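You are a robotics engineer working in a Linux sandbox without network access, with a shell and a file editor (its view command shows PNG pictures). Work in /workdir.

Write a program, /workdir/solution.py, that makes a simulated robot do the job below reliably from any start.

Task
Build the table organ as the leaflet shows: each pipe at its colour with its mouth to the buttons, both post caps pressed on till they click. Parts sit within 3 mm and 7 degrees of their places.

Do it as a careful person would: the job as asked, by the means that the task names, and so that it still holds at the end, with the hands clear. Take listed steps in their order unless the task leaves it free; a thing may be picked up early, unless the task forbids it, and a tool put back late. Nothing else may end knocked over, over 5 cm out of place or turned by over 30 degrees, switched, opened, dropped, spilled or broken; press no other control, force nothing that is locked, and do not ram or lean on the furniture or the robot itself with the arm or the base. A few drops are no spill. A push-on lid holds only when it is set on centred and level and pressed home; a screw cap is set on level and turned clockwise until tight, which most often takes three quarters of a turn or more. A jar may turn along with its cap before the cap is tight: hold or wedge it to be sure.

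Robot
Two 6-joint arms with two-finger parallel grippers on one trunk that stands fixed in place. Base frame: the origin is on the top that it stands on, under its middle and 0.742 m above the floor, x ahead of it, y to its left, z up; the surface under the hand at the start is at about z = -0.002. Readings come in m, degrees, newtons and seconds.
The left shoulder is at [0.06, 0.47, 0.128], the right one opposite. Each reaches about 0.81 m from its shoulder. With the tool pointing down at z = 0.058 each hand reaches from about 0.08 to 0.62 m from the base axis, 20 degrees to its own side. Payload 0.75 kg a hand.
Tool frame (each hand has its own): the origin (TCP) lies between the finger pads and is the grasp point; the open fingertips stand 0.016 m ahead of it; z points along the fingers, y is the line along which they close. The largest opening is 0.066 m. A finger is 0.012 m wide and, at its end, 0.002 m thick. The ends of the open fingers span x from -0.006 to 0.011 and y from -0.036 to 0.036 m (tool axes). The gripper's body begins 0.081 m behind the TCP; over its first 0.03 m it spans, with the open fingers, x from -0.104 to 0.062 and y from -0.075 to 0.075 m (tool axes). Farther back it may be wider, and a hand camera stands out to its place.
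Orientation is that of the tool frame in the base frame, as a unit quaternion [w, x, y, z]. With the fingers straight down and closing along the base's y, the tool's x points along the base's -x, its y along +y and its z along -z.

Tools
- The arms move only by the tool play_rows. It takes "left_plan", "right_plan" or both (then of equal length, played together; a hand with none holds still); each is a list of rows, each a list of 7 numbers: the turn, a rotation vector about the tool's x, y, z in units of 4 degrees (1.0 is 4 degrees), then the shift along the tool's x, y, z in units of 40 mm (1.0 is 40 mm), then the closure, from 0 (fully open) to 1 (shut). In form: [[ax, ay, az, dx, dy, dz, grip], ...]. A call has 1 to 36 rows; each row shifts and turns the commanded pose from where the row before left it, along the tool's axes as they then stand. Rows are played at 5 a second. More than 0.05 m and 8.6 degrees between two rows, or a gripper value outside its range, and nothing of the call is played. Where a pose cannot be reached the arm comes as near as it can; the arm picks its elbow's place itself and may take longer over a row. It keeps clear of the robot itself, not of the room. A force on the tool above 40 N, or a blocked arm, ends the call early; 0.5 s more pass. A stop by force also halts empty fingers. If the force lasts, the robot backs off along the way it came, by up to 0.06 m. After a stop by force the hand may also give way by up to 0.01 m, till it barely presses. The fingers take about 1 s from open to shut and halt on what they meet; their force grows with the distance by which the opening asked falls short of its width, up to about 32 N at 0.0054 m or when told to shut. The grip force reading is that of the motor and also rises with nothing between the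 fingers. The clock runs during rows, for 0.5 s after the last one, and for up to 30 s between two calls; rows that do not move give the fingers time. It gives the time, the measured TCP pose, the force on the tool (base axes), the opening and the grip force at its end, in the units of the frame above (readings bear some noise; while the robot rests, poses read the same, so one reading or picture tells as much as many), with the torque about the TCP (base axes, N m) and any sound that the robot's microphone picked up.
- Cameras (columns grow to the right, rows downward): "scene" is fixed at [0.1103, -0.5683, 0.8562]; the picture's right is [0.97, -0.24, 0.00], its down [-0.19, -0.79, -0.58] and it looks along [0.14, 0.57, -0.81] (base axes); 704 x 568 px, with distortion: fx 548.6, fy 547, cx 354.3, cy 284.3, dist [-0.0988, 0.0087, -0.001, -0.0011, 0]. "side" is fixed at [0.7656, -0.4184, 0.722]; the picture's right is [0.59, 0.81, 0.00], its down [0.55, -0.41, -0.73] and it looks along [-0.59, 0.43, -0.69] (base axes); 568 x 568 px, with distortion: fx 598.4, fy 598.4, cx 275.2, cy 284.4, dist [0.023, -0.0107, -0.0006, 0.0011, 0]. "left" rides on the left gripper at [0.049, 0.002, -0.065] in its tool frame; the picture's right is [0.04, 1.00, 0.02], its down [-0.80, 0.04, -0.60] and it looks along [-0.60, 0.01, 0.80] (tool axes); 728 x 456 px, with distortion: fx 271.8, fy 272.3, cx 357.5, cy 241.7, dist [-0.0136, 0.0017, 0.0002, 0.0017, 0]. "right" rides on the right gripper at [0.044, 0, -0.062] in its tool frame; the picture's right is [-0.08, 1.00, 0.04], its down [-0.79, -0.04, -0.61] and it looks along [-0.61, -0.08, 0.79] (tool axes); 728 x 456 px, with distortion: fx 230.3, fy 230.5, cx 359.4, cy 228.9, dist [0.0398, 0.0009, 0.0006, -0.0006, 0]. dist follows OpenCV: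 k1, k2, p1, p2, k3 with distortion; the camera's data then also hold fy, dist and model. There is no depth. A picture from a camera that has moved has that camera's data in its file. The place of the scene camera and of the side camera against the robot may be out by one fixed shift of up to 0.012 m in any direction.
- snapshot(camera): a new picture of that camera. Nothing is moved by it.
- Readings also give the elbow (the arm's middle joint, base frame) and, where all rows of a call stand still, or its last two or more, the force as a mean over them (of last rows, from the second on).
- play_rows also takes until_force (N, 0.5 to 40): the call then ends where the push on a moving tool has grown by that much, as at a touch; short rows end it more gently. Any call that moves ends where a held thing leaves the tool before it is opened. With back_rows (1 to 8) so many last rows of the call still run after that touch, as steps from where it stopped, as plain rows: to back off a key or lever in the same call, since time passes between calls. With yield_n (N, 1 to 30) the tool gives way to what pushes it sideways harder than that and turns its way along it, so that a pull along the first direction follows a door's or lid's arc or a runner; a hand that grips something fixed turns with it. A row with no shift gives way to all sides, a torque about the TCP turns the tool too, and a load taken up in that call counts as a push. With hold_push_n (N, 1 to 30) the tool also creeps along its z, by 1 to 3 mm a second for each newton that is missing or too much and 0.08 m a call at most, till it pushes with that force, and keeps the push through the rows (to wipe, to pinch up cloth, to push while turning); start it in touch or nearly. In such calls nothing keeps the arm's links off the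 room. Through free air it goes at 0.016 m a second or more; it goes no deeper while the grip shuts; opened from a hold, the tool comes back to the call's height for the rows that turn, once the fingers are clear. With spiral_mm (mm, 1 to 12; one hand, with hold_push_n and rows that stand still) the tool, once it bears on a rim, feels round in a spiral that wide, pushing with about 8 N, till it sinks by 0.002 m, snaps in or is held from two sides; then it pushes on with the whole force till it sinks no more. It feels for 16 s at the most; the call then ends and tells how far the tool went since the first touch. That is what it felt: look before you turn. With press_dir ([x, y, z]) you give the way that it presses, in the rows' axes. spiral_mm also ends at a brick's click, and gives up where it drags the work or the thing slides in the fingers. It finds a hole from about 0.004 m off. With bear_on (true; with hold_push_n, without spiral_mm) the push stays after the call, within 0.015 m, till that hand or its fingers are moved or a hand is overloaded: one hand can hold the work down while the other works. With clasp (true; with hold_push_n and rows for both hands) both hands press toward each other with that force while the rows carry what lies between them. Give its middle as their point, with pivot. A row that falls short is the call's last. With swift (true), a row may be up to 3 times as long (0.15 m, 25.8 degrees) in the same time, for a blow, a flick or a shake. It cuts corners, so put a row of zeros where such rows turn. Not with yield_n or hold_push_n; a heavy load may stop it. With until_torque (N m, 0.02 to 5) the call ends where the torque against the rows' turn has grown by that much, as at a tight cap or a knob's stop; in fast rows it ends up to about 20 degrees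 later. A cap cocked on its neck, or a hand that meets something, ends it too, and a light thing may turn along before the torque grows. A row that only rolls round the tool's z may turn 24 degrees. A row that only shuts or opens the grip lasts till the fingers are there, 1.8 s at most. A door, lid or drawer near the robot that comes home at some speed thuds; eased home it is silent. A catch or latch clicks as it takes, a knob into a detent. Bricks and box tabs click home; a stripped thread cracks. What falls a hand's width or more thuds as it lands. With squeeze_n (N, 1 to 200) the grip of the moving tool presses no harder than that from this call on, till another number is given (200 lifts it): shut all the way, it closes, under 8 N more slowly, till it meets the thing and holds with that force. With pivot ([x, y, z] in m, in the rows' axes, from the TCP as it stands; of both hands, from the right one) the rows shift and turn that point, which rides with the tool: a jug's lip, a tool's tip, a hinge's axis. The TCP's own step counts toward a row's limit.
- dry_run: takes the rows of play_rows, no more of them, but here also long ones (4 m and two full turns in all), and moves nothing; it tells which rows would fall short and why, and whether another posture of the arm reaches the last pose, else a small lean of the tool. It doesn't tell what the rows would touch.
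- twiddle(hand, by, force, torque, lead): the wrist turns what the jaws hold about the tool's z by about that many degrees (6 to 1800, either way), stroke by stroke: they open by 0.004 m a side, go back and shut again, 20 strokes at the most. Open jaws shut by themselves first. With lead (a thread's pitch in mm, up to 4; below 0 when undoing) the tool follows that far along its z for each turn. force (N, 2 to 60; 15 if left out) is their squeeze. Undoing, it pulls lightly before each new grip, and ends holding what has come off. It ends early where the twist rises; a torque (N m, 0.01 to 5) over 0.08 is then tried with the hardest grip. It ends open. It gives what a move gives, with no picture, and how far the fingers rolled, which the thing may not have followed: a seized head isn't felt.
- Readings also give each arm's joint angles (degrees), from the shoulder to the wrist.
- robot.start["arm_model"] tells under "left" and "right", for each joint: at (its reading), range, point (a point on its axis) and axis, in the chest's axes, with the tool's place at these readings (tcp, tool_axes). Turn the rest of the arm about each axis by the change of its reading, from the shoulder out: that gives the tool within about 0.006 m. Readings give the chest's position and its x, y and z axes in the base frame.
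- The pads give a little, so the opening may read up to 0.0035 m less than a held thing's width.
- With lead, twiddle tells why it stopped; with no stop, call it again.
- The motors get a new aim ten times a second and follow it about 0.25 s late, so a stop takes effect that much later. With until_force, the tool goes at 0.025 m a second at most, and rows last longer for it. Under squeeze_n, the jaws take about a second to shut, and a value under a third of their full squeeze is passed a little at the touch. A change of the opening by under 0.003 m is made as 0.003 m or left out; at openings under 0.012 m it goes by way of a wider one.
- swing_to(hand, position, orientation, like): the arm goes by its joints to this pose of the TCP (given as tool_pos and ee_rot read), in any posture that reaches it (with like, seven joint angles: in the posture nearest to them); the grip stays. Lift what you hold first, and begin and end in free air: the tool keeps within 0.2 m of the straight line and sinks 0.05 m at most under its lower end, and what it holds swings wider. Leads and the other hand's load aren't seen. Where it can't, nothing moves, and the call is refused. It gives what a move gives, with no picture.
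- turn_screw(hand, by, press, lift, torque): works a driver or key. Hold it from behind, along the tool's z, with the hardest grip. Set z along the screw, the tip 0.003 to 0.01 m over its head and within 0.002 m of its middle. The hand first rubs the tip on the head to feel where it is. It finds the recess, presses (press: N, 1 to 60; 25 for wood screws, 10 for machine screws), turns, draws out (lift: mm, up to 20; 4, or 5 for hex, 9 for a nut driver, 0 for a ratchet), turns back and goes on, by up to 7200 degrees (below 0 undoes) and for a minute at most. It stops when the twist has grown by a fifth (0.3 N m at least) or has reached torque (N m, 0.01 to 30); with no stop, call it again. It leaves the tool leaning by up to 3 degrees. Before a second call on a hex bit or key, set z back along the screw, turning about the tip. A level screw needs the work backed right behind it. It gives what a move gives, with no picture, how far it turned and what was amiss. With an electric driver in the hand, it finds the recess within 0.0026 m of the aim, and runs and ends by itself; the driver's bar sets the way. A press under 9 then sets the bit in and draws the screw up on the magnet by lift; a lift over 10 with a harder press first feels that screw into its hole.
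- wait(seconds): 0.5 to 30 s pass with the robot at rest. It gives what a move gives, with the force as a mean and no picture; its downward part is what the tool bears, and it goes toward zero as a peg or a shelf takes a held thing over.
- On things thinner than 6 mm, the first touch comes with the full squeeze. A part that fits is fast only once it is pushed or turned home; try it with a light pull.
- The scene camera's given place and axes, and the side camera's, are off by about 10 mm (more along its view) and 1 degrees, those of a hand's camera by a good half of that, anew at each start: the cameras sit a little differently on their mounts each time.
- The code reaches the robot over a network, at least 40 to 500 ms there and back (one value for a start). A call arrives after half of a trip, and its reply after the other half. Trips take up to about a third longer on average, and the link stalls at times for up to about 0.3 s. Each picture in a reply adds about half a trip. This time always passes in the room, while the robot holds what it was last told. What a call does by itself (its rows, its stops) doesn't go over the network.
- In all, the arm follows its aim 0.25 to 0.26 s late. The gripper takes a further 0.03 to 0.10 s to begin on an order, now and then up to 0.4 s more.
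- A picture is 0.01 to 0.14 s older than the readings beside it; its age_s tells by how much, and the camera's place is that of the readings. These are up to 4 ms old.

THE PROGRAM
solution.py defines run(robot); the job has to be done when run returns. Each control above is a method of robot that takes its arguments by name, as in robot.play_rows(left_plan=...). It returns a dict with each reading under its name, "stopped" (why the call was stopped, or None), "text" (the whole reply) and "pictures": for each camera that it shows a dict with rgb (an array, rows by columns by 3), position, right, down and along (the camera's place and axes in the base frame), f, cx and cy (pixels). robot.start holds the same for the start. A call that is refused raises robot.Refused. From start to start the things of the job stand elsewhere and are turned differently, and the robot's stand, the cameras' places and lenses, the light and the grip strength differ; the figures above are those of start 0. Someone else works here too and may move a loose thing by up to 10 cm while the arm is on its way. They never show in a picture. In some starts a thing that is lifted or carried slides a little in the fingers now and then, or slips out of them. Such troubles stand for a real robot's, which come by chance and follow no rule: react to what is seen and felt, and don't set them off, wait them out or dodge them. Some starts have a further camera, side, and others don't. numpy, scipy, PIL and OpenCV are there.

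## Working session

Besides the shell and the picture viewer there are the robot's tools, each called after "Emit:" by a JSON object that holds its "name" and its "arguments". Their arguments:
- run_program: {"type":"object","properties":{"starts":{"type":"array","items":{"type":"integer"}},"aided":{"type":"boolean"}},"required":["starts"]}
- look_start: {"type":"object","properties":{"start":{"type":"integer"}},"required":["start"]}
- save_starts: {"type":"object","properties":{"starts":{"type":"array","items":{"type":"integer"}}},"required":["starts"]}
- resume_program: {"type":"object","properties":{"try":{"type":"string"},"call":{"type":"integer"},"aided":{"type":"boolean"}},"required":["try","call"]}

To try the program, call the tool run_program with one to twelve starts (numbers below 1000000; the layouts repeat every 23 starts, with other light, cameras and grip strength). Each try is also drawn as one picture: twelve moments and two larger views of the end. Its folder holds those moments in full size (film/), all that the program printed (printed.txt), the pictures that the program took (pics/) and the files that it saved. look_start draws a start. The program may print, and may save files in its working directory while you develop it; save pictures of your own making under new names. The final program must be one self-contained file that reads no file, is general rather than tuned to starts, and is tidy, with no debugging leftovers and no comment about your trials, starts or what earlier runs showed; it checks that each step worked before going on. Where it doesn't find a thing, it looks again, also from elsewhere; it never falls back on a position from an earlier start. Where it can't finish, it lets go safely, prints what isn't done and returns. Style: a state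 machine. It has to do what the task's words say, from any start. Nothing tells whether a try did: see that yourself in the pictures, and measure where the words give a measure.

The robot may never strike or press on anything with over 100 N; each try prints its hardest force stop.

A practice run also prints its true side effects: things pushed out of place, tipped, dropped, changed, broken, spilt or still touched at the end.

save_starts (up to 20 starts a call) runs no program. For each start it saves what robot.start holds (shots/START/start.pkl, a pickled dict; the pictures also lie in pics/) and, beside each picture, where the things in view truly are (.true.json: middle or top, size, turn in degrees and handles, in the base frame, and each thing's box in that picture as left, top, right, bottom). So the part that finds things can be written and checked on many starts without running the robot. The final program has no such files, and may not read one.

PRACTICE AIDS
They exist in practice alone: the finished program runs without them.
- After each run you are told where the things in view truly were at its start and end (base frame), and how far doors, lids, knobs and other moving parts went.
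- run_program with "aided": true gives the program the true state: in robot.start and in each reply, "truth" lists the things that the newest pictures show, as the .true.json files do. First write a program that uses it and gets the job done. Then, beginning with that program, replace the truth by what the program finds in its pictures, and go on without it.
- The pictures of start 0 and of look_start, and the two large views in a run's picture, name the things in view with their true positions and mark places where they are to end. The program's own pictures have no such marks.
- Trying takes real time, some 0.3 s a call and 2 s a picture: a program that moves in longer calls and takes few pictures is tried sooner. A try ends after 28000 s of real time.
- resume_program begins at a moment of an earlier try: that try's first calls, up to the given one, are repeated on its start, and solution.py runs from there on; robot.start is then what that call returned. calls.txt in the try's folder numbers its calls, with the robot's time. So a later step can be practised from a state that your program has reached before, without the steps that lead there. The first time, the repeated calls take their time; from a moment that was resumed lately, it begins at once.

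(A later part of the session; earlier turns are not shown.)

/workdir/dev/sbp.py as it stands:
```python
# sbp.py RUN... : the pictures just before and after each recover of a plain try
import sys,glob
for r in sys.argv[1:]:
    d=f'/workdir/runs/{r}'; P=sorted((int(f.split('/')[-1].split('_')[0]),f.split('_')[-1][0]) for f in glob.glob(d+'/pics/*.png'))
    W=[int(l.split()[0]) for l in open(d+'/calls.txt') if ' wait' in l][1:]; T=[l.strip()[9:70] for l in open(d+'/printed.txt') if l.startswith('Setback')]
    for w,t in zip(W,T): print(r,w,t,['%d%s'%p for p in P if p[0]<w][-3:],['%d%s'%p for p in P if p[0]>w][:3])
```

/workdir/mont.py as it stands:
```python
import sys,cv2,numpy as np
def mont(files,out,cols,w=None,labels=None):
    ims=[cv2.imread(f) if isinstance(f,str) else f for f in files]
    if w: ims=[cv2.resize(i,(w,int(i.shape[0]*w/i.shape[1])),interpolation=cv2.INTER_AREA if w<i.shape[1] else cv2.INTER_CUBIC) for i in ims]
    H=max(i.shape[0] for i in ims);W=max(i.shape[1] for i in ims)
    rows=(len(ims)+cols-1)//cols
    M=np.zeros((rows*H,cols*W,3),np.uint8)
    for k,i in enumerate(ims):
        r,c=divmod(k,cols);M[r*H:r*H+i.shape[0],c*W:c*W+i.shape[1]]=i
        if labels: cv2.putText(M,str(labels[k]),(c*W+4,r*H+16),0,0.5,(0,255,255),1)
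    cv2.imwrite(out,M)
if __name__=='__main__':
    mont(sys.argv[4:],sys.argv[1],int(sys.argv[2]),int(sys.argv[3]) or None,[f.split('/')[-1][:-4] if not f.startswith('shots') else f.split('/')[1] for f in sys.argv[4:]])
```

```bash
cd /workdir && cat src/70_crew.py src/75_plan.py
```

```text
# ---------------------------------------------------------------- moving and looking

class Crew:
    """Both arms at work in the scene."""

    def __init__(self, robot):
        self.link = Link(robot)
        self.link.call("wait", seconds=1.0)
        self.arms = [Arm(self.link, side) for side in ("left", "right")]
        self.scene = Scene(self.arms)
        self.calibration = Calibration(self.scene)
        self.rng = np.random.default_rng(0)

    def margin(self, arm):
        return 17 if self.calibration.count(arm) >= 6 else 50

    def route(self, arm, goal, margin):
        obstacles = self.scene.obstacles(arm)
        route = find_route(arm, arm.joints, goal, obstacles, margin, self.rng)
        if route or not arm.load:
            return route
        first, last = (way_out(arm, q, obstacles, margin) for q in (arm.joints, goal))
        route = find_route(arm, first[-1], last[-1], obstacles, margin, self.rng)
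        return route and first[:-1] + route + last[-2::-1]

    def go(self, arm, goal):
        """Takes an arm to a posture; an idle other arm makes way."""
        other = self.scene.other(arm)
        if not other.load and arm.gap(goal, arm.opening, Obstacles(other.solids()), arm.cargo) < 12:
            self.park(other)
        route = self.route(arm, goal, self.margin(arm))
        if not route and not other.load:
            self.park(other)
        route = route or self.route(arm, goal, self.margin(arm)) or self.route(arm, goal, self.margin(arm) / 2)
        if not route:
            raise NoWay(f"no free way for the {arm.side} arm")
        arm.travel(route)

    def park(self, arm):
        goal = arm.solve(hand_down((270, arm.sign * 340, 260), -arm.sign * 45 * DEG, 15 * DEG))
        if span(goal, arm.joints) > 40:
            route = self.route(arm, goal, self.margin(arm)) or self.route(arm, goal, self.margin(arm) / 3)
            if not route:
                raise NoWay(f"no free way back for the {arm.side} arm")
            arm.travel(route)

    def snap(self, arm):
        return View(arm, self.link.picture(arm.side), self.scene)

    def look(self, arm, points, choices, avoid=(), without=(), enough=0.9):
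        """Pictures these points from the best of the choices (cost, direction, distance); gives one view or none."""
        scene, points, now = self.scene, np.reshape(points, (-1, 3)), arm.joints
        hands = [*avoid, *(scene.other(arm).solids() if scene.other(arm).load else [])]
        screens = Obstacles(scene.solids([arm.load, *without]) + hands)
        obstacles = Obstacles(scene.solids([arm.load]) + scene.keep_out() + hands)
        options = [(cost + span(q, now) / 500, q) for cost, direction, distance in choices
                   for q in viewpoints(arm, points.mean(0), direction, distance)]
        best, least = None, np.inf
        for cost, q in sorted(options, key=lambda option: option[0]):
            if cost >= least:
                break
            if arm.gap(q, WIDEST, obstacles) > 12:
                share = arm.share_seen(q, points, screens)
                cost += 6 * max(0.0, 1 - share / enough)
                if share > 0 and cost < least:
                    best, least = q, cost
        if best is not None:
            with suppress(NoWay):
                self.go(arm, best)
                arm.set_fingers(WIDEST)
                return [self.snap(arm)]
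        return []

    def find_chest(self, arm):
        """Looks down from several places until the chest is recognised."""
        for x, y, pitch in ((300, 55, 10), (270, 40, 3), (330, 90, 14), (260, -30, 14), (300, 170, 10), (220, 30, 0)):
            place = hand_down((x, arm.sign * y, 255), 0, pitch * DEG)
            goal = arm.reach(about(place[:3, 3], -arm.sign * (12 if y > 0 else 25) * DEG * X) @ place)
            if goal is not None:
                self.go(arm, goal)
                if self.calibration.add(self.snap(arm)):
                    return True
        return False

    def study_chest(self, arm, count, distances):
        """Looks at the chest in postures as different as can be."""
        scene = self.scene
        obstacles, screens = scene.obstacles(arm), Obstacles(scene.solids())
        holes = carry(scene.chest, scene.scale * CHEST_HOLES + Z)
        options = [q for azimuth, elevation, distance, y in
                   itertools.product(range(0, 360, 45), (42, 60, 80), distances, (-40, 40))
                   for q in viewpoints(arm, scene.at(-35, y, 0), heading(azimuth * DEG, elevation * DEG), distance)]
        options, weights = np.array(options), np.array([2.5, 1.5, 1.5, 1, 1, 0.7])
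        known = [view.read_joints for view, _, _ in self.calibration.sightings if view.arm is arm] or [arm.joints]
        novelty, chosen = norm((options[:, None] - known) * weights).min(1), []
        while len(chosen) < count and novelty.max() > 0:
            q = options[novelty.argmax()]
            novelty[novelty.argmax()] = 0
            if arm.gap(q, WIDEST, obstacles) > self.margin(arm) + 5 and arm.share_seen(q, holes, screens) > 0.7:
                chosen.append(q)
                novelty = np.minimum(novelty, norm((options - q) * weights))
        while chosen:
            self.go(arm, chosen.pop(int(np.argmin(span(np.array(chosen), arm.joints)))))
            self.calibration.add(self.snap(arm))
# ---------------------------------------------------------------- planning grasps and hand-overs

BEDS = ((0, 8), (150, 0), (-150, 0))


class Grasp:
    """A way for an arm to hold a part: the tool's pose in the part's frame, and the way to it."""

    def __init__(self, arm, part, tool, cost=0.0):
        self.arm, self.tool, self.cost = arm, tool, cost
        points, shut = carry(inverse(tool), part.shape.skin), Obstacles(finger_solids(0))
        self.fits = Obstacles(arm.hand_solids(part.opening)).gaps(points).min() > part.slack / 4
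        self.standoff = next((way for way in (28, 38, 50, 65) if shut.gaps(points + way * Z).min() > 9), 80)

    def way_in(self, frame):
        return [frame @ self.tool @ pose(-share * self.standoff * Z) for share in (1, 0.4, 0)]


def hold_options(part):
    """The heights and pitches at which a part may be held, each with a cost."""
    length = part.shape.length
    if part.kind == "rack":
        return [(length / 2, pitch, abs(abs(pitch) - 25) / 30) for pitch in range(-30, 41, 10)]
    if part.kind == "pipe":
        heights = np.linspace(36, length - 16, int(length / 30) + 1)
        return [(height, sense * pitch, cost + abs(height / length - 0.55)) for height in heights for sense in (-1, 1)
                for pitch, cost in ((15, 0.2), (30, 0), (45, 0), (65, 0.1), (115, 0.2), (140, 0.2))]
    if part.kind == "cap":
        return [(part.badge[2], pitch, abs(pitch) / 60) for pitch in range(-135, 136, 15)]
    return [(part.badge[2], pitch, abs(abs(pitch) - 33) / 25 + (pitch < 0) / 3) for pitch in range(-135, 136, 15)]


def hold_azimuths(part):
    return {"rack": (90, 270), "pipe": (0, 90, 180, 270)}.get(part.kind, range(0, 360, 30))


def awkwardness(q):
    """A cost that grows toward the joints' limits and the straight wrist."""
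    if q is None:
        return np.inf
    return np.exp(-np.minimum(q - JOINT_LOW, JOINT_HIGH - q) / (np.array([8, 8, 10, 8, 12, 6]) * DEG)).sum() * 2


class Planner:
    """Finds the chain of grasps that brings a part to its seat."""

    def __init__(self, scene, part, seat):
        self.scene, self.part, self.seat = scene, part, seat
        self.obstacles = Obstacles(scene.solids([part]) + scene.keep_out())
        self.held = part.carrier and Grasp(part.carrier, part, inverse(part.place))
        self.layings = lru_cache(None)(self.layings)

    def strain(self, arm, tools, opening, least, reserve=3 * DEG):
        """The cost of taking the tool through these poses; infinite where that cannot be done."""
        postures = [arm.reach(tool, reserve) for tool in tools]
        cost = max(map(awkwardness, postures))
        if cost == np.inf or np.ptp(postures, axis=0).max() > 60 * DEG:
            return np.inf
        room = min(arm.gap(q, opening, self.obstacles) for q in postures)
        return cost + 3 / (room - least + 1.5) if room > least else np.inf

    def pick_cost(self, grasp, frame, lift):
        tools, least = grasp.way_in(frame), self.part.slack / 4 - 6.5
        tools.append(pose(lift * Z) @ tools[-1])
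        return self.strain(grasp.arm, tools, self.part.opening, least) + 3 * abs(tools[0][2, 1])

    def picking(self, grasp, lift):
        """The cost of picking the part up where it is, best in plain sight and not as was tried in vain."""
        part, tool = self.part, grasp.way_in(self.part.pose)[0]
        cost = grasp.cost + self.pick_cost(grasp, part.pose, lift)
        if cost == np.inf:
            return cost
        points = carry(part.pose, [part.badge, carry(grasp.tool, PAD)])
        cost += 2 * self.obstacles.hide((tool @ grasp.arm.mount)[:3, 3], points).sum()
        return cost + sum(4 / (1 + (norm(turn_of(inverse(tool) @ tried)) / (25 * DEG)) ** 2) for tried in part.tried)

    def setting(self, grasp):
        """The cost of setting the part in its seat with a grasp, and its best pose there.

        A grasp that is only planned has to leave some room, as it will not come out exactly so.
        """
        options, limits = [], (-3, 0) if grasp is self.held else (-1, 4 * DEG)
        for symmetry in self.part.turns():
            frame = self.seat.frame @ symmetry
            tools = grasp.way_in(frame)
            tools.append(pose(self.seat.clear * Z) @ tools[-1])
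            options.append((self.strain(grasp.arm, tools, self.part.ajar, *limits), frame))
        return min(options, key=lambda option: option[0])

    @cached_property
    def beds(self):
        """Poses in which the part can be left free on the mat."""
        part, scene, beds = self.part, self.scene, []
        stances = [np.eye(4)] if part.kind in ("rack", "cap") else []
        if part.kind != "rack":
            stances += [pose(part.shape.width / 2 * Z, spin_y(np.pi / 2) @ spin_z(roll * DEG))
                        @ pose(-part.shape.middle) for roll in hold_azimuths(part)]
        for (y, rise), azimuth, stance in itertools.product(BEDS, range(0, 360, 45), stances):
            frame = pose(scene.at(-158, y, MAT_LEVEL + rise * (not part.round)),
                         scene.mat[:3, :3] @ spin_z(azimuth * DEG)) @ stance
            if self.obstacles.gaps(carry(frame, part.shape.skin) + 14 * Z).min() > 10:
                beds.append(frame)
        return beds

    def layings(self, grasp):
        """For each bed, the cost of leaving the part there or of taking it from there."""
        costs = np.full(len(self.beds), np.inf)
        for n, frame in enumerate(self.beds):
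            _, slope, downward = (frame @ grasp.tool)[2, :3]
            if downward < -0.5 and abs(slope) < 0.27:
                costs[n] = 1 + self.pick_cost(grasp, frame, 35)
        return costs

    def resting(self, giver, taker):
        """The cost of changing the grasp by laying the part down, and its pose there."""
        costs = self.layings(giver) + self.layings(taker)
        return (costs.min(), self.beds[costs.argmin()]) if np.isfinite(costs).any() else (np.inf, None)

    def leaving(self):
        """The pose in which to leave the held part: on a bed, or else touching the mat with the hand pointing down."""
        held, options = self.held, [self.resting(self.held, self.held)]
        points = np.vstack([carry(self.part.place, self.part.shape.corners), finger_skin(WIDEST)])
        for (y, _), azimuth, pitch in itertools.product(BEDS, range(0, 360, 45), range(-45, 46, 5)):
            tool = hand_down(self.scene.at(-158, y, 0), azimuth * DEG, pitch * DEG)
            lowest = (carry(tool, points)[:, 2] - self.scene.ground(carry(tool, points))).min()
            frame = pose(-lowest * Z) @ tool @ self.part.place
            options.append((100 - 40 * abs(frame[2, 2]) + self.pick_cost(held, frame, 35), frame))
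        cost, frame = min(options, key=lambda option: option[0])
        if cost == np.inf:
            raise NoWay(f"no place was found to leave the {self.part.name}")
        return frame

    def pressing(self, rng):
        """The way to set the shut fingertips on top of the part in its seat."""
        part, options = self.part, []
        for arm, azimuth, pitch in itertools.product(self.scene.arms, range(0, 360, 15), (0, -10, 10, -20, 20)):
            touch = Grasp(arm, part, hand_down(part.shape.length * Z, azimuth * DEG, pitch * DEG) @ pose(-TIP))
            cost = self.strain(arm, touch.way_in(self.seat.frame), part.opening, 2)
            options.append((cost + abs(pitch) / 8 + rng.uniform(0, self.seat.steps / 40), touch))
        cost, touch = min(options, key=lambda option: option[0])
        if cost == np.inf:
            raise NoWay(f"there is no room to press the {self.seat.name}")
        return touch

    def meeting(self, giver, taker):
        """The cost of a hand-over, and the part's pose in it."""
        width, room = self.part.shape.width, np.inf
        for holding, moving in ((giver, taker), (taker, giver)):
            hand = Obstacles(carry(holding.tool, holding.arm.hand_solids(width)))
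            for tool in moving.way_in(np.eye(4))[::-1]:
                room = min(room, *(moving.arm.hand_gap(tool, opening, hand) for opening in (self.part.opening, width)))
                if room < 3:
                    return np.inf, None
        across = unit(taker.tool[:3, 2] - giver.tool[:3, 2]) * giver.arm.sign
        axes = spin_z(np.arctan2(across[1], across[0])) @ spin_y(np.arccos(across[2]))[:, [1, 2, 0]]
        middle = inverse(pose((giver.tool + taker.tool)[:3, 3] / 2, axes))
        frames = [pose((x, 0, z), spin_y(spin * DEG)) @ middle
                  for x, z in ((230, 150), (250, 230), (300, 310)) for spin in range(0, 360, 24)]
        costs = [frame[2, 3] / 300 + sum(awkwardness(grasp.arm.reach(frame @ grasp.tool)) for grasp in (giver, taker))
                 for frame in frames]
        for n in np.argsort(costs)[:np.isfinite(costs).sum()]:
            cost = sum(self.strain(grasp.arm, grasp.way_in(frames[n]), self.part.opening, 15)
                       for grasp in (giver, taker))
            if cost < np.inf and self.obstacles.gaps(carry(frames[n], self.part.shape.skin)).min() > 25:
                return cost / 2 + 8 / room, frames[n]
        return np.inf, None

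    def endings(self):
        """All grasps, each with the cost of setting the part with it."""
        part, costs = self.part, {}
        for arm, (height, pitch, cost) in itertools.product(self.scene.arms, hold_options(part)):
            family = [Grasp(arm, part, hand_down(height * Z, azimuth * DEG, pitch * DEG) @ pose(-PAD), cost)
                      for azimuth in hold_azimuths(part)]
            for grasp in family if family[0].fits else ():
                alike = part.kind != "pipe" and family[0] in costs
                costs[grasp] = costs[family[0]] if alike else self.setting(grasp)[0]
        return costs

    def changes(self, giver, taker):
        """The ways that may lead from one grasp to another, each with a guess at its cost."""
        if giver.arm is not taker.arm and not self.part.round:
            yield self.meeting, 2.0
        if abs(giver.tool[:3, 1] @ taker.tool[:3, 1]) > 0.96:
            yield self.resting, 5.0

    def chain(self):
        """The grasps in their order from the pick or the present one, each with the change that leads to it."""
        part, held, queue, ticket, settled = self.part, self.held, [], itertools.count(), set()
        if held and self.setting(held)[0] < np.inf:
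            return [(held, None)]
        endings, lift = self.endings(), self.scene.lift(part)
        onward = min(endings.values(), default=np.inf) + 7

        def offer(cost, chain, guess=0.0):
            ending = endings.get(chain[-1][0], np.inf)
            outlook = cost + guess + (ending if ending < np.inf else onward)
            if outlook < np.inf:
                heapq.heappush(queue, (outlook, next(ticket), cost, chain, guess))

        for grasp in [held] if held else endings:
            offer(0.0 if held else self.picking(grasp, lift), [(grasp, None)])
        trials = 0
        while queue and trials < 12000:
            _, _, cost, chain, guess = heapq.heappop(queue)
            grasp, change = chain[-1]
            if grasp in settled:
                continue
            if guess:
                trials += 1
                offer(cost + change(chain[-2][0], grasp)[0], chain)
            elif endings.get(grasp, np.inf) < np.inf:
                return chain
            else:
                settled.add(grasp)
                for taker in endings:
                    for change, guess in self.changes(grasp, taker):
                        offer(cost + 5 + taker.cost, [*chain, (taker, change)], guess)
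        raise NoWay(f"no way was found to bring the {part.name} to its seat")
```

```bash
cd /workdir && cat src/80_hands.py; 
```

```text
# ---------------------------------------------------------------- handling parts

class Hands(Crew):
    """The crew's ways of finding, measuring and taking parts."""

    # Where to look on the arm's side: a place in the mat's frame, azimuth, elevation and distance.
    STATIONS = [((-160, 0, -30), 90, 75, 260), ((34, 290, 50), 220, 45, 230), ((34, 290, 50), 140, 45, 230),
                ((-20, 340, -10), 120, 80, 290), ((-180, 310, -35), 90, 85, 270),
                ((-110, 190, -25), 180, 70, 220), ((-90, 440, -25), 200, 75, 240), ((40, 440, -30), 100, 65, 240),
                ((40, 200, 0), 270, 80, 270), ((-30, 70, 0), 170, 65, 230), ((-290, 170, -40), 30, 75, 260)]
    FRONT_STATIONS = [((-25, 50, 45), 205, 35, 190), ((-25, 50, 45), 150, 35, 190)]
    CHEST_STATION = ((-40, 0, 0), 165, 60, 230)

    def scan(self, arm, station, swing=0):
        """Takes a picture from a station; the list is empty if it cannot be reached."""
        (x, y, z), azimuth, elevation, distance = station
        depth, rise = (25, (-45, 20, 90)) if z > 0 else (70, (2,))
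        points = [self.scene.at(x + dx, arm.sign * y + dy, z + dz)
                  for dx in (-depth, 0, depth) for dy in (-110, -55, 0, 55, 110) for dz in rise]
        azimuth = turn_of(self.scene.mat)[2] + arm.sign * (azimuth + swing) * DEG
        choices = [(abs(change) / 15 + back / 50, heading(azimuth, (elevation + change) * DEG), distance + back)
                   for change in (0, -12, 12, -24) for back in (0, 50)]
        return self.look(arm, points, choices, without=self.scene.parts)

    def free_arm(self, point):
        """The nearer one of the arms that carry nothing."""
        return min((arm for arm in self.arms if not arm.load), key=lambda arm: norm(arm.shoulder - point))

    def peer(self, part, points, distance):
        """Takes a picture of these points from some way above."""
        choices = [(self.rng.uniform(0, 1.5) + back / 40, heading(azimuth * DEG, elevation * DEG), distance + back)
                   for azimuth in range(0, 360, 45) for elevation in (45, 62, 80) for back in (0, 50, 110)]
        return self.look(self.free_arm(np.mean(points, 0)), points, choices, without=[part], avoid=part.solids)

    def spot(self, part, views, upright, ruled_out=()):
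        """Tries to make out a part in these views."""
        part.place = detect(self.scene, part, views, upright, ruled_out, self.rng)
        if part.place is not None and part.kind == "pipe":
            part.votes[:] = 0
            screens = Obstacles(self.scene.solids([part]))
            for view in nearest_views(views, carry(part.pose, part.shape.skin), screens, 6):
                self.sight(part, view, pose(carry(part.pose, part.badge)), leeway(3, 2))
            part.heed_votes()
        return part.place is not None

    def tour(self, part, near):
        """Pictures from more and more places, the nearest to a point first."""
        ground = np.r_[near[:2], self.scene.ground(near) + 15]
        for _ in range(2):
            yield self.peer(part, ground + skin(box((-60, 60), (-60, 60), (0, 1)), 40), 230)
        stations = sorted(itertools.product(self.arms, self.STATIONS), key=lambda entry: norm(
            (self.scene.at(*np.multiply(entry[1][0], (1, entry[0].sign, 1))) - near)[:2]))
        for swing, (arm, station) in itertools.product((0, 100), stations):
            yield self.scan(arm, station, swing)

    def search(self, part, near, elsewhere):
        """Looks about until the part is found, near a point or else anywhere but there, and a close look agrees."""
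        views, ruled_out = [], []
        for fresh in self.tour(part, near):
            views += fresh
            for upright in (True, False)[part.kind == "cap":] if fresh and len(views) > 1 else ():
                if self.spot(part, views[-12:], upright, ruled_out[-4:] + [near] * elsewhere):
                    if self.still_there(part):
                        return True
                    ruled_out.append(carry(part.pose, part.badge))
                    part.place = None
        return False

    def still_there(self, part):
        points, distance = carry(part.pose, part.shape.skin), 130 if part.round else 190
        return any(self.confirm(part, view) for _ in range(2) for view in self.peer(part, points, distance))

    def sight(self, part, view, pivot, spreads, motion=np.eye(4)):
        screens = Obstacles(self.scene.solids([part]))
        fit = sight(part.shape, motion @ part.pose, pivot, spreads, view, screens, self.rng)
        if part.kind == "pipe" and fit.support > 0.45:
            note_mouth(self.scene, part, fit.pose, view, screens)
        return fit

    def confirm(self, part, view):
        """Takes a loose part's pose anew from a close view; tells whether it is still there.

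        Which way a small part lies is judged from the earlier close views as well.
        """
        screens = Obstacles(self.scene.solids([part]))
        frame, support = best_fit(part, [part.pose] * 4, [view], screens, self.rng)
        if part.kind == "cap" or part.round and support < 0.7:
            views = nearest_views([view, *part.views], carry(part.pose, part.shape.skin), screens)
            frame, _ = best_fit(part, [frame, *tumbled_poses(self.scene, part, view)], views, screens, self.rng)
            frame, support = best_fit(part, [frame] * 3, [view], screens, self.rng)
        lead = colour_lead(part, frame, [view], screens)
        if part.round:
            support += 0.05 * lead if lead > 0.18 else -0.18
        if support < part.sure or lead < -0.35:
            return False
        part.pose, part.views = aligned(part.pose, frame) if part.round else frame, [view, *part.views[:1]]
        return True

    def sight_chest(self, view, motion=np.eye(4)):
        chest = self.scene.wind_chest
        return self.sight(chest, view, motion @ chest.pose, leeway((3.5, 3.5, 1.5), (0.3, 0.3, 0.7)), motion)

    def follow_chest(self, views):
        """Takes from these views how far the chest has crept on the mat."""
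        chest, fits = self.scene.chest, map(self.sight_chest, views)
        slides = [fit.change * fit.spreads for fit in fits if fit.support > 0.5 and fit.count > 100]
        if slides:
            self.scene.shift(chest @ twist(0.8 * np.mean(slides, 0) * (1, 1, 0, 0, 0, 1)) @ inverse(chest))

    def check_chest(self):
        """Looks whether the chest has been pushed, however far."""
        scene = self.scene
        for view in self.scan(self.free_arm(scene.at(0, 0, 0)), self.CHEST_STATION):
            frame = self.calibration.search(view, scene.chest, 110, np.arange(-20, 21, 2), [scene.scale])[1]
            leap = frame @ inverse(scene.chest)
            if self.sight_chest(view, leap).support > max(self.sight_chest(view).support + 0.08, 0.5):
                scene.shift(leap)
            self.follow_chest([view])

    def seek_mouth(self, part, enough):
        """Looks at a pipe's faces until one leads by so many votes; tells whether it is another than was thought."""
        for face in np.argsort(-part.votes) if part.kind == "pipe" else ():
            if np.diff(np.sort(part.votes))[-1] > enough:
                break
            points, facing = mouth_points(self.scene, part.pose, face)
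            ways = [heading(azimuth * DEG, elevation * DEG)
                    for azimuth in range(0, 360, 20) for elevation in (15, 35, 55)]
            choices = [(3 * (1 - way @ facing) + distance / 80, way, distance)
                       for way in ways if way @ facing > 0.4 for distance in (130, 170, 220)]
            points = over_rim(self.scene, points + 2 * facing)
            for view in self.look(self.free_arm(points[0]), points, choices):
                self.sight(part, view, pose(part.middle), leeway(3, 2))
        return part.heed_votes()

    def holds(self, arm, part):
        return arm.grip == 1 and -5 < arm.opening - part.shape.width < 4

    def measure(self, part, view, landmark=None):
        """Takes a part's place from a view, if need be against a landmark in it, and returns the fit's support."""
        pivot, motion = part.holder @ pose(part.hinge), np.eye(4)
        depth = np.r_[0.006 * carry(inverse(pivot), view.eye), 0, 0, 0]
        covariance = np.outer(depth, depth) + np.diag(leeway(0.08, 0.1) ** 2)
        if landmark:
            ground = self.sight(landmark, view, pivot, leeway(2.5, 0.5))
            if ground.support < 0.4:
                return 0.0
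            motion, covariance = ground.motion, covariance + ground.covariance
        fit = self.sight(part, view, pivot, part.play, motion)
        if fit.support < 0.55 and view.arm is part.carrier:
            back = motion @ part.holder @ part.first_place @ inverse(part.pose)
            wider = self.sight(part, view, pivot, part.play * (2.5, 1, 2.5, 1.5, 3, 1.5), back)
            if wider.support > max(fit.support + 0.1, 0.5):
                fit, part.pose = wider, inverse(motion) @ wider.pose
                part.loosen()
        if fit.support < 0.4 + min(0.03 * fit.change @ fit.change, 0.16) or fit.count < 15:
            return 0.0
        part.take_clue(view.arm, inverse(motion) @ fit.pose, covariance + fit.covariance)
        return fit.support

    def view_in_hand(self, part, landmark=None):
        """Measures anew how a part lies in the fingers, since it may have slid."""
        if not self.holds(part.carrier, part):
            raise Setback(f"the {part.name} has left the fingers")
        part.loosen()
        return self.measure(part, self.snap(part.carrier), landmark)

    def gauge(self, part, seat):
        """Measures a carried part against its seat with both cameras; a small one may be hidden once it is in."""
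        own = self.view_in_hand(part, seat.landmark)
        other = self.measure(part, self.snap(self.scene.other(part.carrier)), seat.landmark)
        if not (own or other or part.round and seat.takes(part)):
            raise Setback(f"the {part.name} could not be made out at its seat")

    def watch(self, arm, seat, part, avoid=()):
        """Brings a camera to where it sees the part enter, across the way in which it is least known."""
        around = skin(column(part.shape.width / 2, (2, 14)), 20)
        offsets = self.scene.scale * POST_Y * np.array([Y, -Y]) if part.kind == "rack" else [0]
        points = carry(seat.frame, np.vstack([around + seat.lead + seat.entry * Z + offset for offset in offsets]))
        doubt, front = unit(part.doubt(seat.lead)), -seat.frame[:3, 0] * (part.kind == "pipe")
        choices = [(4 * (heading(azimuth) @ doubt) ** 2 - heading(azimuth) @ front + elevation / 40 + distance / 50
                    + self.rng.uniform(0, seat.steps / 10), heading(azimuth, elevation * DEG), distance)
                   for azimuth in np.arange(0, 360, 20) * DEG for elevation in (15, 28, 42, 56)
                   for distance in (120, 150, 190, 240)]
        return self.look(arm, points, choices, [*avoid, *part.solids], [part])

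    def verify(self, seat, part, views):
        """Tells whether a part that is let go sits in its seat; looks closer where these views deny it."""
        for arm in (None, *self.arms):
            views = self.watch(arm, seat, part) if arm else views
            part.loosen()
            supports = [self.measure(part, view, seat.landmark) for view in views]
            if max(supports, default=0) > part.sure and seat.takes(part):
                part.pose = seat.frame
                return not self.seek_mouth(part, 0.6)
        return False

    def approach(self, grasp, part):
        """Brings the open fingers up to a part and takes a picture there."""
        arm = grasp.arm
        arm.set_fingers(part.opening)
        self.go(arm, arm.posture(grasp.way_in(part.pose)[0]))
        return self.snap(arm)

    def take(self, grasp, part):
        """Goes the last of the way, in two stretches of which the second makes up for the first, and grips."""
        arm, part.views = grasp.arm, []
        for tool in grasp.way_in(part.pose)[1:]:
            arm.line(tool, 8)
        arm.set_fingers(0)
        if not self.holds(arm, part):
            raise Setback(f"the fingers missed the {part.name}")
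        part.pass_to(arm)
        part.place = pose(-carry(part.place, carry(grasp.tool, PAD)) * Y) @ part.place
        part.slack, part.tried = SLACKS[0], []

    def hoist(self, arm):
        """Draws the load out from under what covers it and raises it till it is free; a slanting rack would jam."""
        part = arm.load
        for _ in range(3):
            if self.scene.covers(part):
                arm.line(arm.tool @ pose(-20 * Z), 6)
        level = aligned(part.pose, pose(part.pose[:3, 3])) if part.kind == "rack" else part.pose
        goal = pose(max(self.scene.lift(part), 35) * Z) @ level @ inverse(part.place)
        arm.line(goal)
        if (goal - arm.tool)[2, 3] > 15:
            arm.lose_step()
            part.pass_to(None)
            self.withdraw(arm, part, part.opening)
            raise Setback(f"the {part.name} is stuck")

    def withdraw(self, arm, part, opening):
        """Opens the fingers and draws them back from a part."""
        standoff = Grasp(arm, part, inverse(part.pose) @ arm.tool).standoff
        arm.set_fingers(opening)
        arm.line(arm.tool @ pose(-standoff * Z))

    def back_off(self, opening):
        """Draws the hands out of touch, the empty ones first."""
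        for arm in self.arms:
            close = arm.grip > 0 and arm.hand_gap(arm.tool, arm.opening, self.scene.obstacles(arm)) < 12
            if not arm.load and (close or arm.grip == 1):
                arm.set_fingers(max(opening, arm.opening + 6 * (arm.grip == 1)))
                with suppress(Setback):
                    arm.line(arm.tool @ pose(-25 * Z))
        for arm in self.arms:
            if arm.load and self.scene.lift(arm.load):
                with suppress(Setback):
                    self.hoist(arm)
```

```bash
cd /workdir && cat src/90_job.py; python3 dev/sbp.py 035_start129
```

```text
# ---------------------------------------------------------------- the job, as a state machine

class Builder(Hands):
    """Each state does one step, checks it, and returns the state that follows."""

    PATIENCE = 60  # steps after which a seat is put off, and after as many again given up
    MOST_SETBACKS = 150

    def __init__(self, robot):
        super().__init__(robot)
        self.seats, self.seat, self.part = [], None, None
        self.goal = self.taker = self.last_seen = None
        self.setbacks = self.fumbles = self.reviews = 0

    def work(self):
        state = self.calibrate
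        while state:
            try:
                state = state()
            except (Setback, ValueError, cv2.error) as setback:
                print("Setback:", setback)
                self.setbacks += 1
                state = self.recover if self.setbacks < (self.MOST_SETBACKS + 10 if self.seats else 4) else self.finish

    def calibrate(self):
        scene = self.scene
        for arm in self.arms:
            self.park(scene.other(arm))
            if not self.find_chest(arm):
                raise Setback("the wind chest was not found")
            self.study_chest(arm, 5, (220, 270))
            self.study_chest(arm, 6, (140, 190))
        scene.furnish()
        self.seats, self.last_seen = kit_seats(scene, self.calibration.order), scene.at(0, 0, 0)
        return self.survey

    def survey(self):
        """Looks over the work place for all the parts, from more stations if some are missing."""
        scene, views = self.scene, []
        for stations, arms, lying in ((self.STATIONS[:5], self.arms[::-1], ["cap"]),
                                      (self.STATIONS[5:], self.arms, ["pipe", "cap"])):
            if all(part.place is not None for part in scene.parts):
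                break
            for arm in arms:
                self.park(scene.other(arm))
                views += [view for station in stations for view in self.scan(arm, station)]
            for kinds, upright in ((["rack", "pipe", "button"], True), (lying, False)):
                for part in scene.parts:
                    if part.place is None and part.kind in kinds:
                        self.spot(part, views, upright)
        scene.tick_off_pockets()
        return self.choose

    def choose(self):
        """Takes the next seat that is not done and the part for it."""
        seats = self.seats if self.seats[0].part else self.seats[:1]
        waiting = [seat for seat in seats
                   if not seat.done and seat.steps < 2 * self.PATIENCE and self.setbacks < self.MOST_SETBACKS]
        seat = min(waiting, key=lambda seat: seat.steps // self.PATIENCE, default=None)
        if self.part and self.part.carrier:
            return self.plan if seat is self.seat and self.fumbles < 3 else self.put_aside
        if not seat:
            return self.review
        loose = [part for part in self.scene.parts if not part.seat and seat.suits(part)]
        self.seat, self.part = seat, seat.part or min(loose, key=seat.remoteness)
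        self.last_seen = seat.store if self.part.hinge is None else self.last_seen
        seat.steps += 1
        return self.press_home if seat.part else self.find if self.part.place is None else self.pick

    def find(self):
        found = self.search(self.part, self.last_seen, elsewhere=False)
        self.seat.steps += 6 if found else 30
        if not found:
            raise Setback(f"the {self.part.name} was not found")
        self.scene.tick_off_pockets()
        return self.choose

    def doubt(self):
        """Looks for the part elsewhere, since what cannot be had may only look like it."""
        self.lose(self.part)
        self.search(self.part, self.last_seen, elsewhere=True)
        return self.choose

    def lose(self, part):
        self.last_seen = carry(part.pose, part.badge) if part.round else part.middle
        part.pass_to(None)
        part.place, part.tried = None, []

    def pick(self):
        part = self.part
        self.seek_mouth(part, 0.35)
        if part.round:
            part.pose = levelled(part.pose, self.scene.mat)
        for part.slack in SLACKS:
            with suppress(NoWay):
                grasp, before = Planner(self.scene, part, self.seat).chain()[0][0], part.pose
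                break
        else:
            self.seat.steps += 8
            raise NoWay(f"the {part.name} cannot be taken where it is")
        part.tried.append(before @ grasp.tool)
        if not self.confirm(part, self.approach(grasp, part)):
            raise Setback(f"the {part.name} was not seen in its place")
        change = twist_of(inverse(before @ grasp.tool) @ part.pose @ grasp.tool)
        if norm(change[:3]) > 12 or norm(change[3:]) > 15 * DEG:
            part.tried.pop()
            return self.choose
        self.take(grasp, part)
        self.fumbles = 0
        self.hoist(grasp.arm)
        return self.plan

    def plan(self):
        """Decides from how the part lies in the fingers whether it can be set or needs another grasp."""
        part = self.part
        self.seat.steps += 1
        self.view_in_hand(part)
        part.heed_votes()
        planner = Planner(self.scene, part, self.seat)
        (held, _), *onward = planner.chain()
        if not onward:
            self.goal = planner.setting(held)[1]
            return self.present
        self.taker, change = onward[0]
        self.goal = change(held, self.taker)[1]
        return self.hand_over if change == planner.meeting else self.lay_down

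    def tool_for(self, height):
        """The tool pose that brings the part this high over its goal."""
        return pose(height * Z) @ self.goal @ inverse(self.part.place)

    def hand_over(self):
        part, giver = self.part, self.part.carrier
        self.go(giver, giver.posture(self.tool_for(0)))
        self.view_in_hand(part)
        fit = self.sight(part, self.approach(self.taker, part), part.pose @ self.taker.tool, leeway(3, 1.5))
        if fit.support > 0.4:
            part.pose = fit.pose
        self.take(self.taker, part)
        self.withdraw(giver, part, part.opening)
        return self.choose

    def put_aside(self):
        self.goal = Planner(self.scene, self.part, self.seat).leaving()
        return self.lay_down

    def lay_down(self):
        part, arm = self.part, self.part.carrier
        self.go(arm, arm.posture(self.tool_for(35)))
        arm.line(self.tool_for(9), 8)
        arm.line(self.tool_for(-2), 4, free=False)
        part.pass_to(None)
        part.pose = self.goal
        self.withdraw(arm, part, part.opening)
        return self.choose

    def present(self):
        """Holds the part over its seat and brings the other hand's camera to watch."""
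        part, seat, arm = self.part, self.seat, self.part.carrier
        self.go(arm, arm.posture(self.tool_for(seat.clear)))
        tools = [self.tool_for(0) @ pose(-30 * Z), self.tool_for(0), self.tool_for(seat.entry)]
        avoid = [solid for tool in tools for solid in arm.solids(arm.posture(tool), part.opening)]
        self.view_in_hand(part, seat.landmark)
        if self.seek_mouth(part, 1.0):
            return self.choose
        for view in self.watch(self.scene.other(arm), seat, part, avoid):
            self.measure(part, view, seat.landmark)
        if norm((part.pose - seat.frame)[:2, 3]) > 7:
            arm.line(self.tool_for(seat.clear), 6)
        return self.lower

    def lower(self):
        """Lines the part up and feels it into its seat; where it stops short, it is set straight."""
        part, seat, arm = self.part, self.seat, self.part.carrier
        planned = self.tool_for(0)
        for _ in range(4):
            seat.steps += 1
            if norm(twist_of(inverse(planned) @ self.tool_for(0)) / leeway(14, 12)) > 1:
                raise Setback(f"the {part.name} has shifted in the fingers")
            if part.round or seat.height(part) > seat.entry - 4:
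                arm.line(self.tool_for(seat.entry + 11), 6)
                self.gauge(part, seat)
                heights = seat.entry + np.array([6, 2.5, -3])
            else:
                heights = seat.height(part) + np.array([6, 2, -3] if part.kind == "pipe" else [-5])
            for height in heights:
                arm.line(self.tool_for(height), 2, free=height > seat.entry)
            clicked = arm.feel()
            seat.home = clicked or part.kind != "cap"
            self.gauge(part, seat)
            if clicked or seat.takes(part):
                return self.release
        raise Setback(f"the {part.name} did not go in")

    def release(self):
        part, arm = self.part, self.part.carrier
        part.pass_to(None)
        self.withdraw(arm, part, part.ajar)
        return self.inspect

    def inspect(self):
        part, seat = self.part, self.seat
        views = [self.snap(arm) for arm in self.arms]
        self.follow_chest(views)
        if not self.verify(seat, part, views):
            raise Setback(f"the {part.name} does not sit in its place")
        part.seat, seat.part = seat, part
        return self.choose

    def press_home(self):
        """Presses a cap down with the shut fingertips till it clicks."""
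        seat = self.seat
        seat.steps += 10
        touch = Planner(self.scene, seat.part, seat).pressing(self.rng)
        fit = self.sight(seat.landmark, self.approach(touch, seat.part), seat.frame, leeway(2.5, 0.5))
        above, near, on_top = touch.way_in(fit.motion @ seat.frame)
        touch.arm.set_fingers(0)
        touch.arm.line(near, 8)
        touch.arm.line(pose(-Z) @ on_top, 3, free=False)
        seat.home = touch.arm.press(34)
        touch.arm.line(above)
        if not seat.home:
            raise Setback(f"the {seat.name} did not click")
        return self.choose

    def recover(self):
        """Frees the hands after a setback and makes sure where the chest and the part are."""
        self.link.call("wait", seconds=1.0)
        part, seat = self.part, self.seat
        if not part:
            return self.survey if self.seats else self.calibrate
        seat.steps += 2
        self.fumbles += 1
        slipped = part.carrier and not self.holds(part.carrier, part)
        if slipped:
            self.lose(part)
        self.back_off(part.opening)
        self.check_chest()
        if slipped and norm((self.last_seen - seat.frame[:3, 3])[:2]) < 10:
            part.pose = seat.frame
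            return self.inspect
        if part.place is not None and not part.carrier and not part.seat:
            if part.round and self.fumbles == 4:
                return self.doubt
            if not self.still_there(part):
                self.lose(part)
        return self.find if part.place is None and seat.steps < self.PATIENCE else self.choose

    def review(self):
        """Looks whether pipes and buttons still sit in their places."""
        self.reviews += 1
        for arm in self.arms if self.reviews < 3 else ():
            self.park(self.scene.other(arm))
            views = [view for station in self.FRONT_STATIONS for view in self.scan(arm, station)]
            for seat in self.seats[3:]:
                if seat.part and self.free_arm(seat.frame[:3, 3]) is arm:
                    part = seat.part
                    part.votes = part.votes.clip(-6, 0.5)
                    if not self.verify(seat, part, views):
                        self.seat, self.part, seat.part, part.seat = seat, part, None, None
                        raise Setback(f"the {part.name} does not sit as it should")
        return self.finish

    def finish(self):
        for arm in self.arms:
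            with suppress(Setback):
                self.park(arm)
        undone = [seat.name for seat in self.seats if not seat.done] if self.seats else ["all"]
        print("Not done: " + ", ".join(undone) if undone else "The organ is built.")


def run(robot):
    Builder(robot).work()
035_start129 194 the brass cap was not seen in its place ['181l', '187l', '193l'] ['197r', '199l', '200r']
035_start129 462 the teal pipe was not seen in its place ['452l', '458l', '461l'] ['466r', '469r', '471l']
035_start129 476 the teal pipe was not seen in its place ['469r', '471l', '472r'] ['478l', '479r', '482l']
035_start129 572 the right arm was stopped: stopped in row 7 (right hand): the ['563r', '566r', '571l'] ['574l', '576r', '577l']
035_start129 599 the blue pipe cannot be taken where it is ['591l', '594l', '596r'] ['604l', '609l', '621r']
035_start129 606 the blue pipe cannot be taken where it is ['596r', '599l', '604l'] ['609l', '621r', '627r']
035_start129 613 the blue pipe cannot be taken where it is ['599l', '604l', '609l'] ['621r', '627r', '636r']
035_start129 622 the blue pipe cannot be taken where it is ['604l', '609l', '621r'] ['627r', '636r', '640l']
035_start129 631 the blue pipe cannot be taken where it is ['609l', '621r', '627r'] ['636r', '640l', '643l']
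035_start129 981 the blue pipe cannot be taken where it is ['972l', '974r', '975l'] ['982r', '983l', '986l']
035_start129 991 the blue pipe cannot be taken where it is ['983l', '986l', '987r'] ['996r', '999r', '1003l']
035_start129 1000 the blue pipe cannot be taken where it is ['991r', '996r', '999r'] ['1003l', '1005r', '1006l']
035_start129 1009 the blue pipe cannot be taken where it is ['1003l', '1005r', '1006l'] ['1012r', '1013l', '1016l']
035_start129 1016 the blue pipe cannot be taken where it is ['1006l', '1012r', '1013l'] ['1017r', '1021r', '1026r']
```

```bash
cd /workdir && d=runs/035_start129/pics; python3 mont.py tmp/m.png 3 600 $d/571_left.png $d/591_left.png $d/594_left.png $d/596_right.png $d/599_left.png $d/604_left.png $d/609_left.png $d/621_right.png $d/627_right.png; cat build.py py; ls dev
```

```text
#!/usr/bin/env python3
# usage: build.py [dev files...]  -> solution.py
import sys,glob
src=''.join(open(f).read().rstrip('\n')+'\n\n\n' for f in sorted(glob.glob('/workdir/src/*.py')))
open('/workdir/lib.py','w').write(src.rstrip('\n')+'\n')
for a in sys.argv[1:]:
    src+=(a if '=' in a else open(f'/workdir/dev/{a}.py').read())+'\n\n'
open('/workdir/solution.py','w').write(src.rstrip('\n')+'\n')
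compile(src,'solution.py','exec'); print(src.count('\n'),'lines')
#!/bin/bash
OPENBLAS_NUM_THREADS=1 PYTHONPATH=$PYTHONPATH:/workdir/dev:/workdir exec python3 "$@"
cat.py
cc.py
cf.py
cock.py
d1.py
d2.py
d3.py
d4.py
d5.py
drift.py
drop.py
ed.py
ends.py
ends2.py
ins.py
lin.py
mock.py
off.py
only_survey.py
rec.py
res.py
sbp.py
shift.py
sup.py
sv.py
sv2.py
sv3.py
sv4.py
sv5.py
tools.py
tr.py
trace.py
vf.py
wrongway.py
zoom.py
```

View /workdir/tmp/m.png

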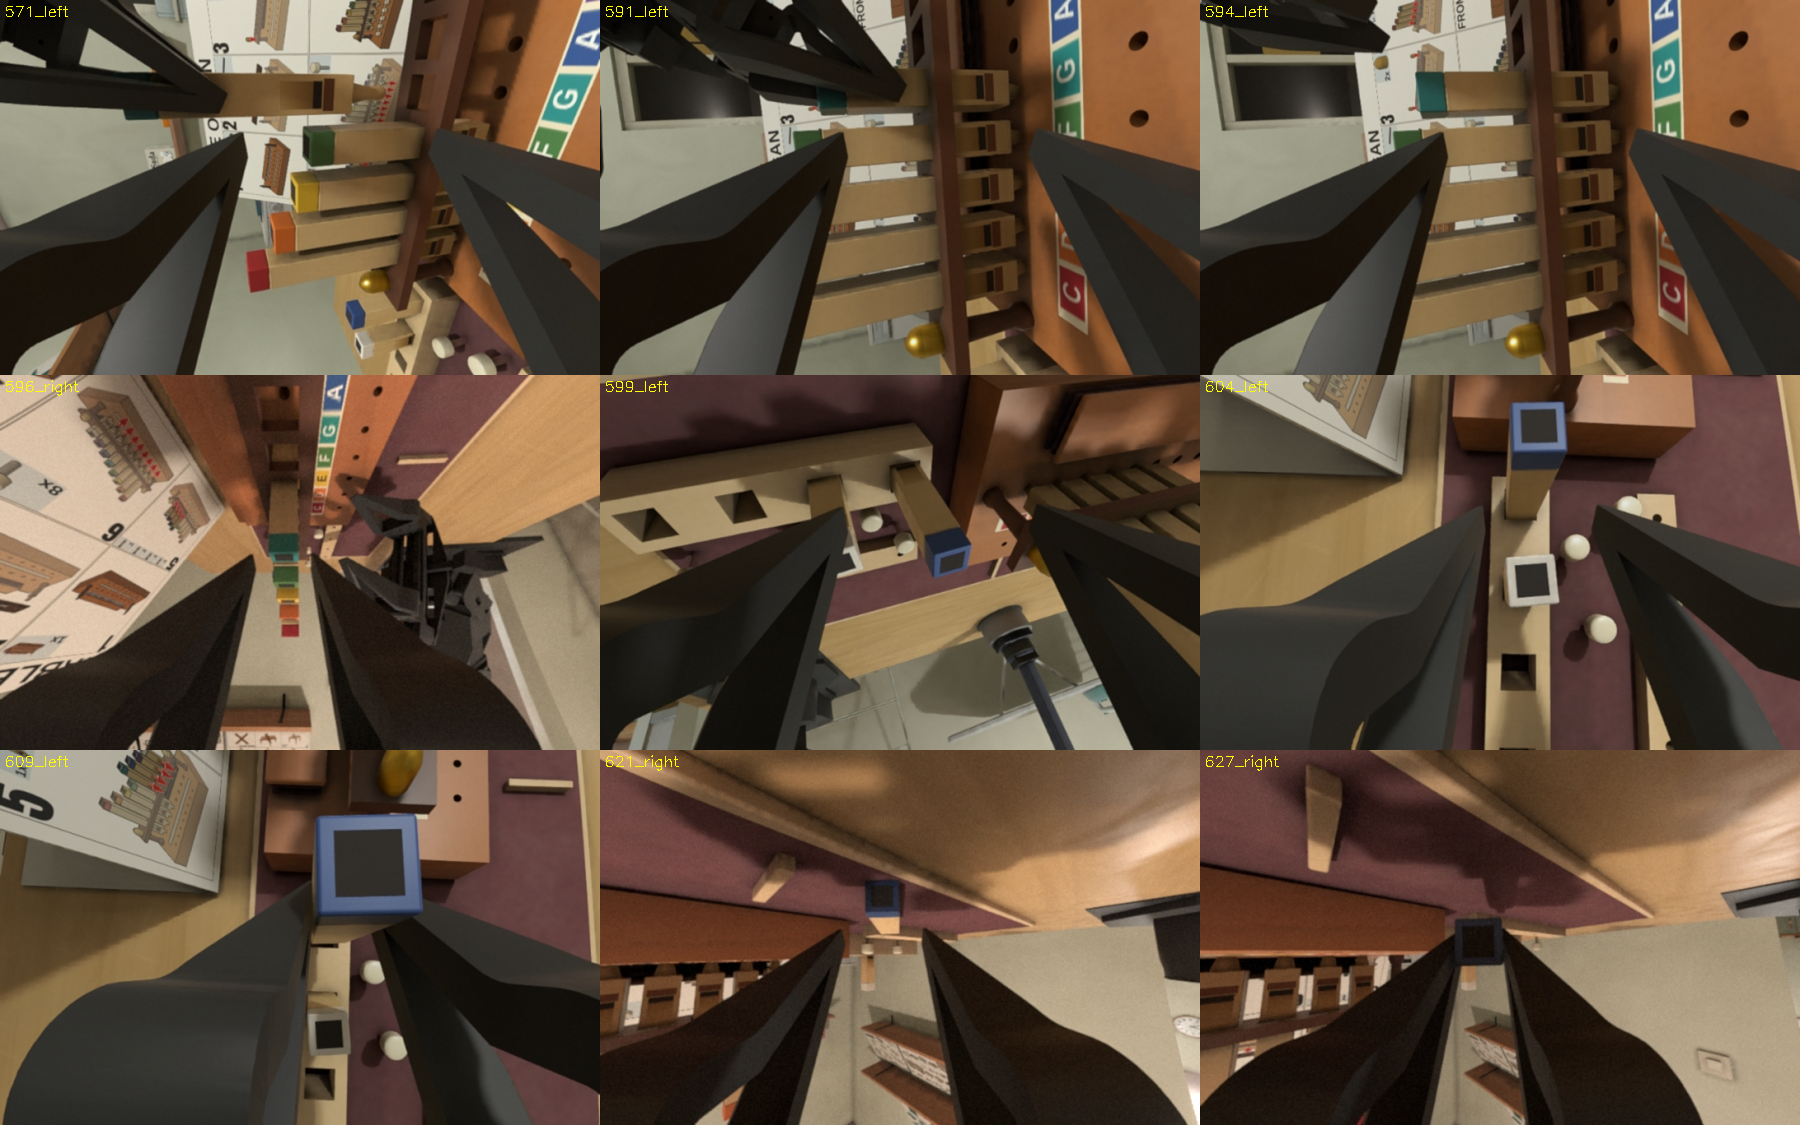

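```bash
cd /workdir && grep -n " wait" runs/035_start129/calls.txt | head -30; sed -n 570,580p runs/035_start129/calls.txt | cut -c1-150; ls runs/035_start129/pics/*.png | sed 's/.*\///' | sort -n | awk -F_ '$1>600 && $1<740' | tr '\n' ' '; cat runs/035_start129/pics/627_right.json
```

```text
1:1 1.8 s wait
194:194 477.9 s wait
462:462 1101.7 s wait
476:476 1132.5 s wait
572:572 1368.1 s wait
599:599 1419.7 s wait
606:606 1432.3 s wait
613:613 1448.6 s wait
622:622 1467.1 s wait
631:631 1488.4 s wait
981:981 2340.9 s wait
991:991 2360.6 s wait
1000:1000 2378.6 s wait
1009:1009 2401.3 s wait
1016:1016 2412.2 s wait
570 1362.7 s snapshot
571 1366.0 s play_rows
572 1368.1 s wait
573 1369.3 s swing_to
574 1371.3 s play_rows
575 1373.5 s play_rows
576 1378.3 s play_rows
577 1379.5 s swing_to
578 1381.4 s play_rows
579 1382.0 s snapshot
580 1386.9 s play_rows
604_left.png 609_left.png 621_right.png 627_right.png 636_right.png 640_left.png 643_left.png 646_left.png 649_left.png 652_left.png 655_left.png 659_right.png 663_left.png 667_right.png 670_left.png 674_right.png 679_left.png 685_right.png 688_left.png 692_right.png 695_left.png 699_right.png 703_right.png 707_right.png 712_right.png 715_right.png 718_left.png 722_left.png 724_right.png 725_left.png 732_right.png 733_left.png 736_left.png 737_right.png {"position": [0.1521, 0.0739, 0.0706], "right": [-0.6653, 0.7463, -0.0218], "down": [0.0461, 0.0703, 0.9964], "along": [0.7452, 0.6619, -0.0811], "f": 238.2, "cx": 360.6, "cy": 229.4, "fy": 238.1, "dist": [0.0098, 0.0101, 0.0002, 0.001, 0], "model": "radial", "age_s": 0.022}
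```

```bash
cd /workdir && d=runs/035_start129/pics; python3 mont.py tmp/m.png 3 600 $d/636_right.png $d/640_left.png $d/643_left.png $d/646_left.png $d/649_left.png $d/652_left.png $d/655_left.png $d/659_right.png $d/663_left.png $d/670_left.png $d/679_left.png $d/688_left.png
```

```text
(no output)
```

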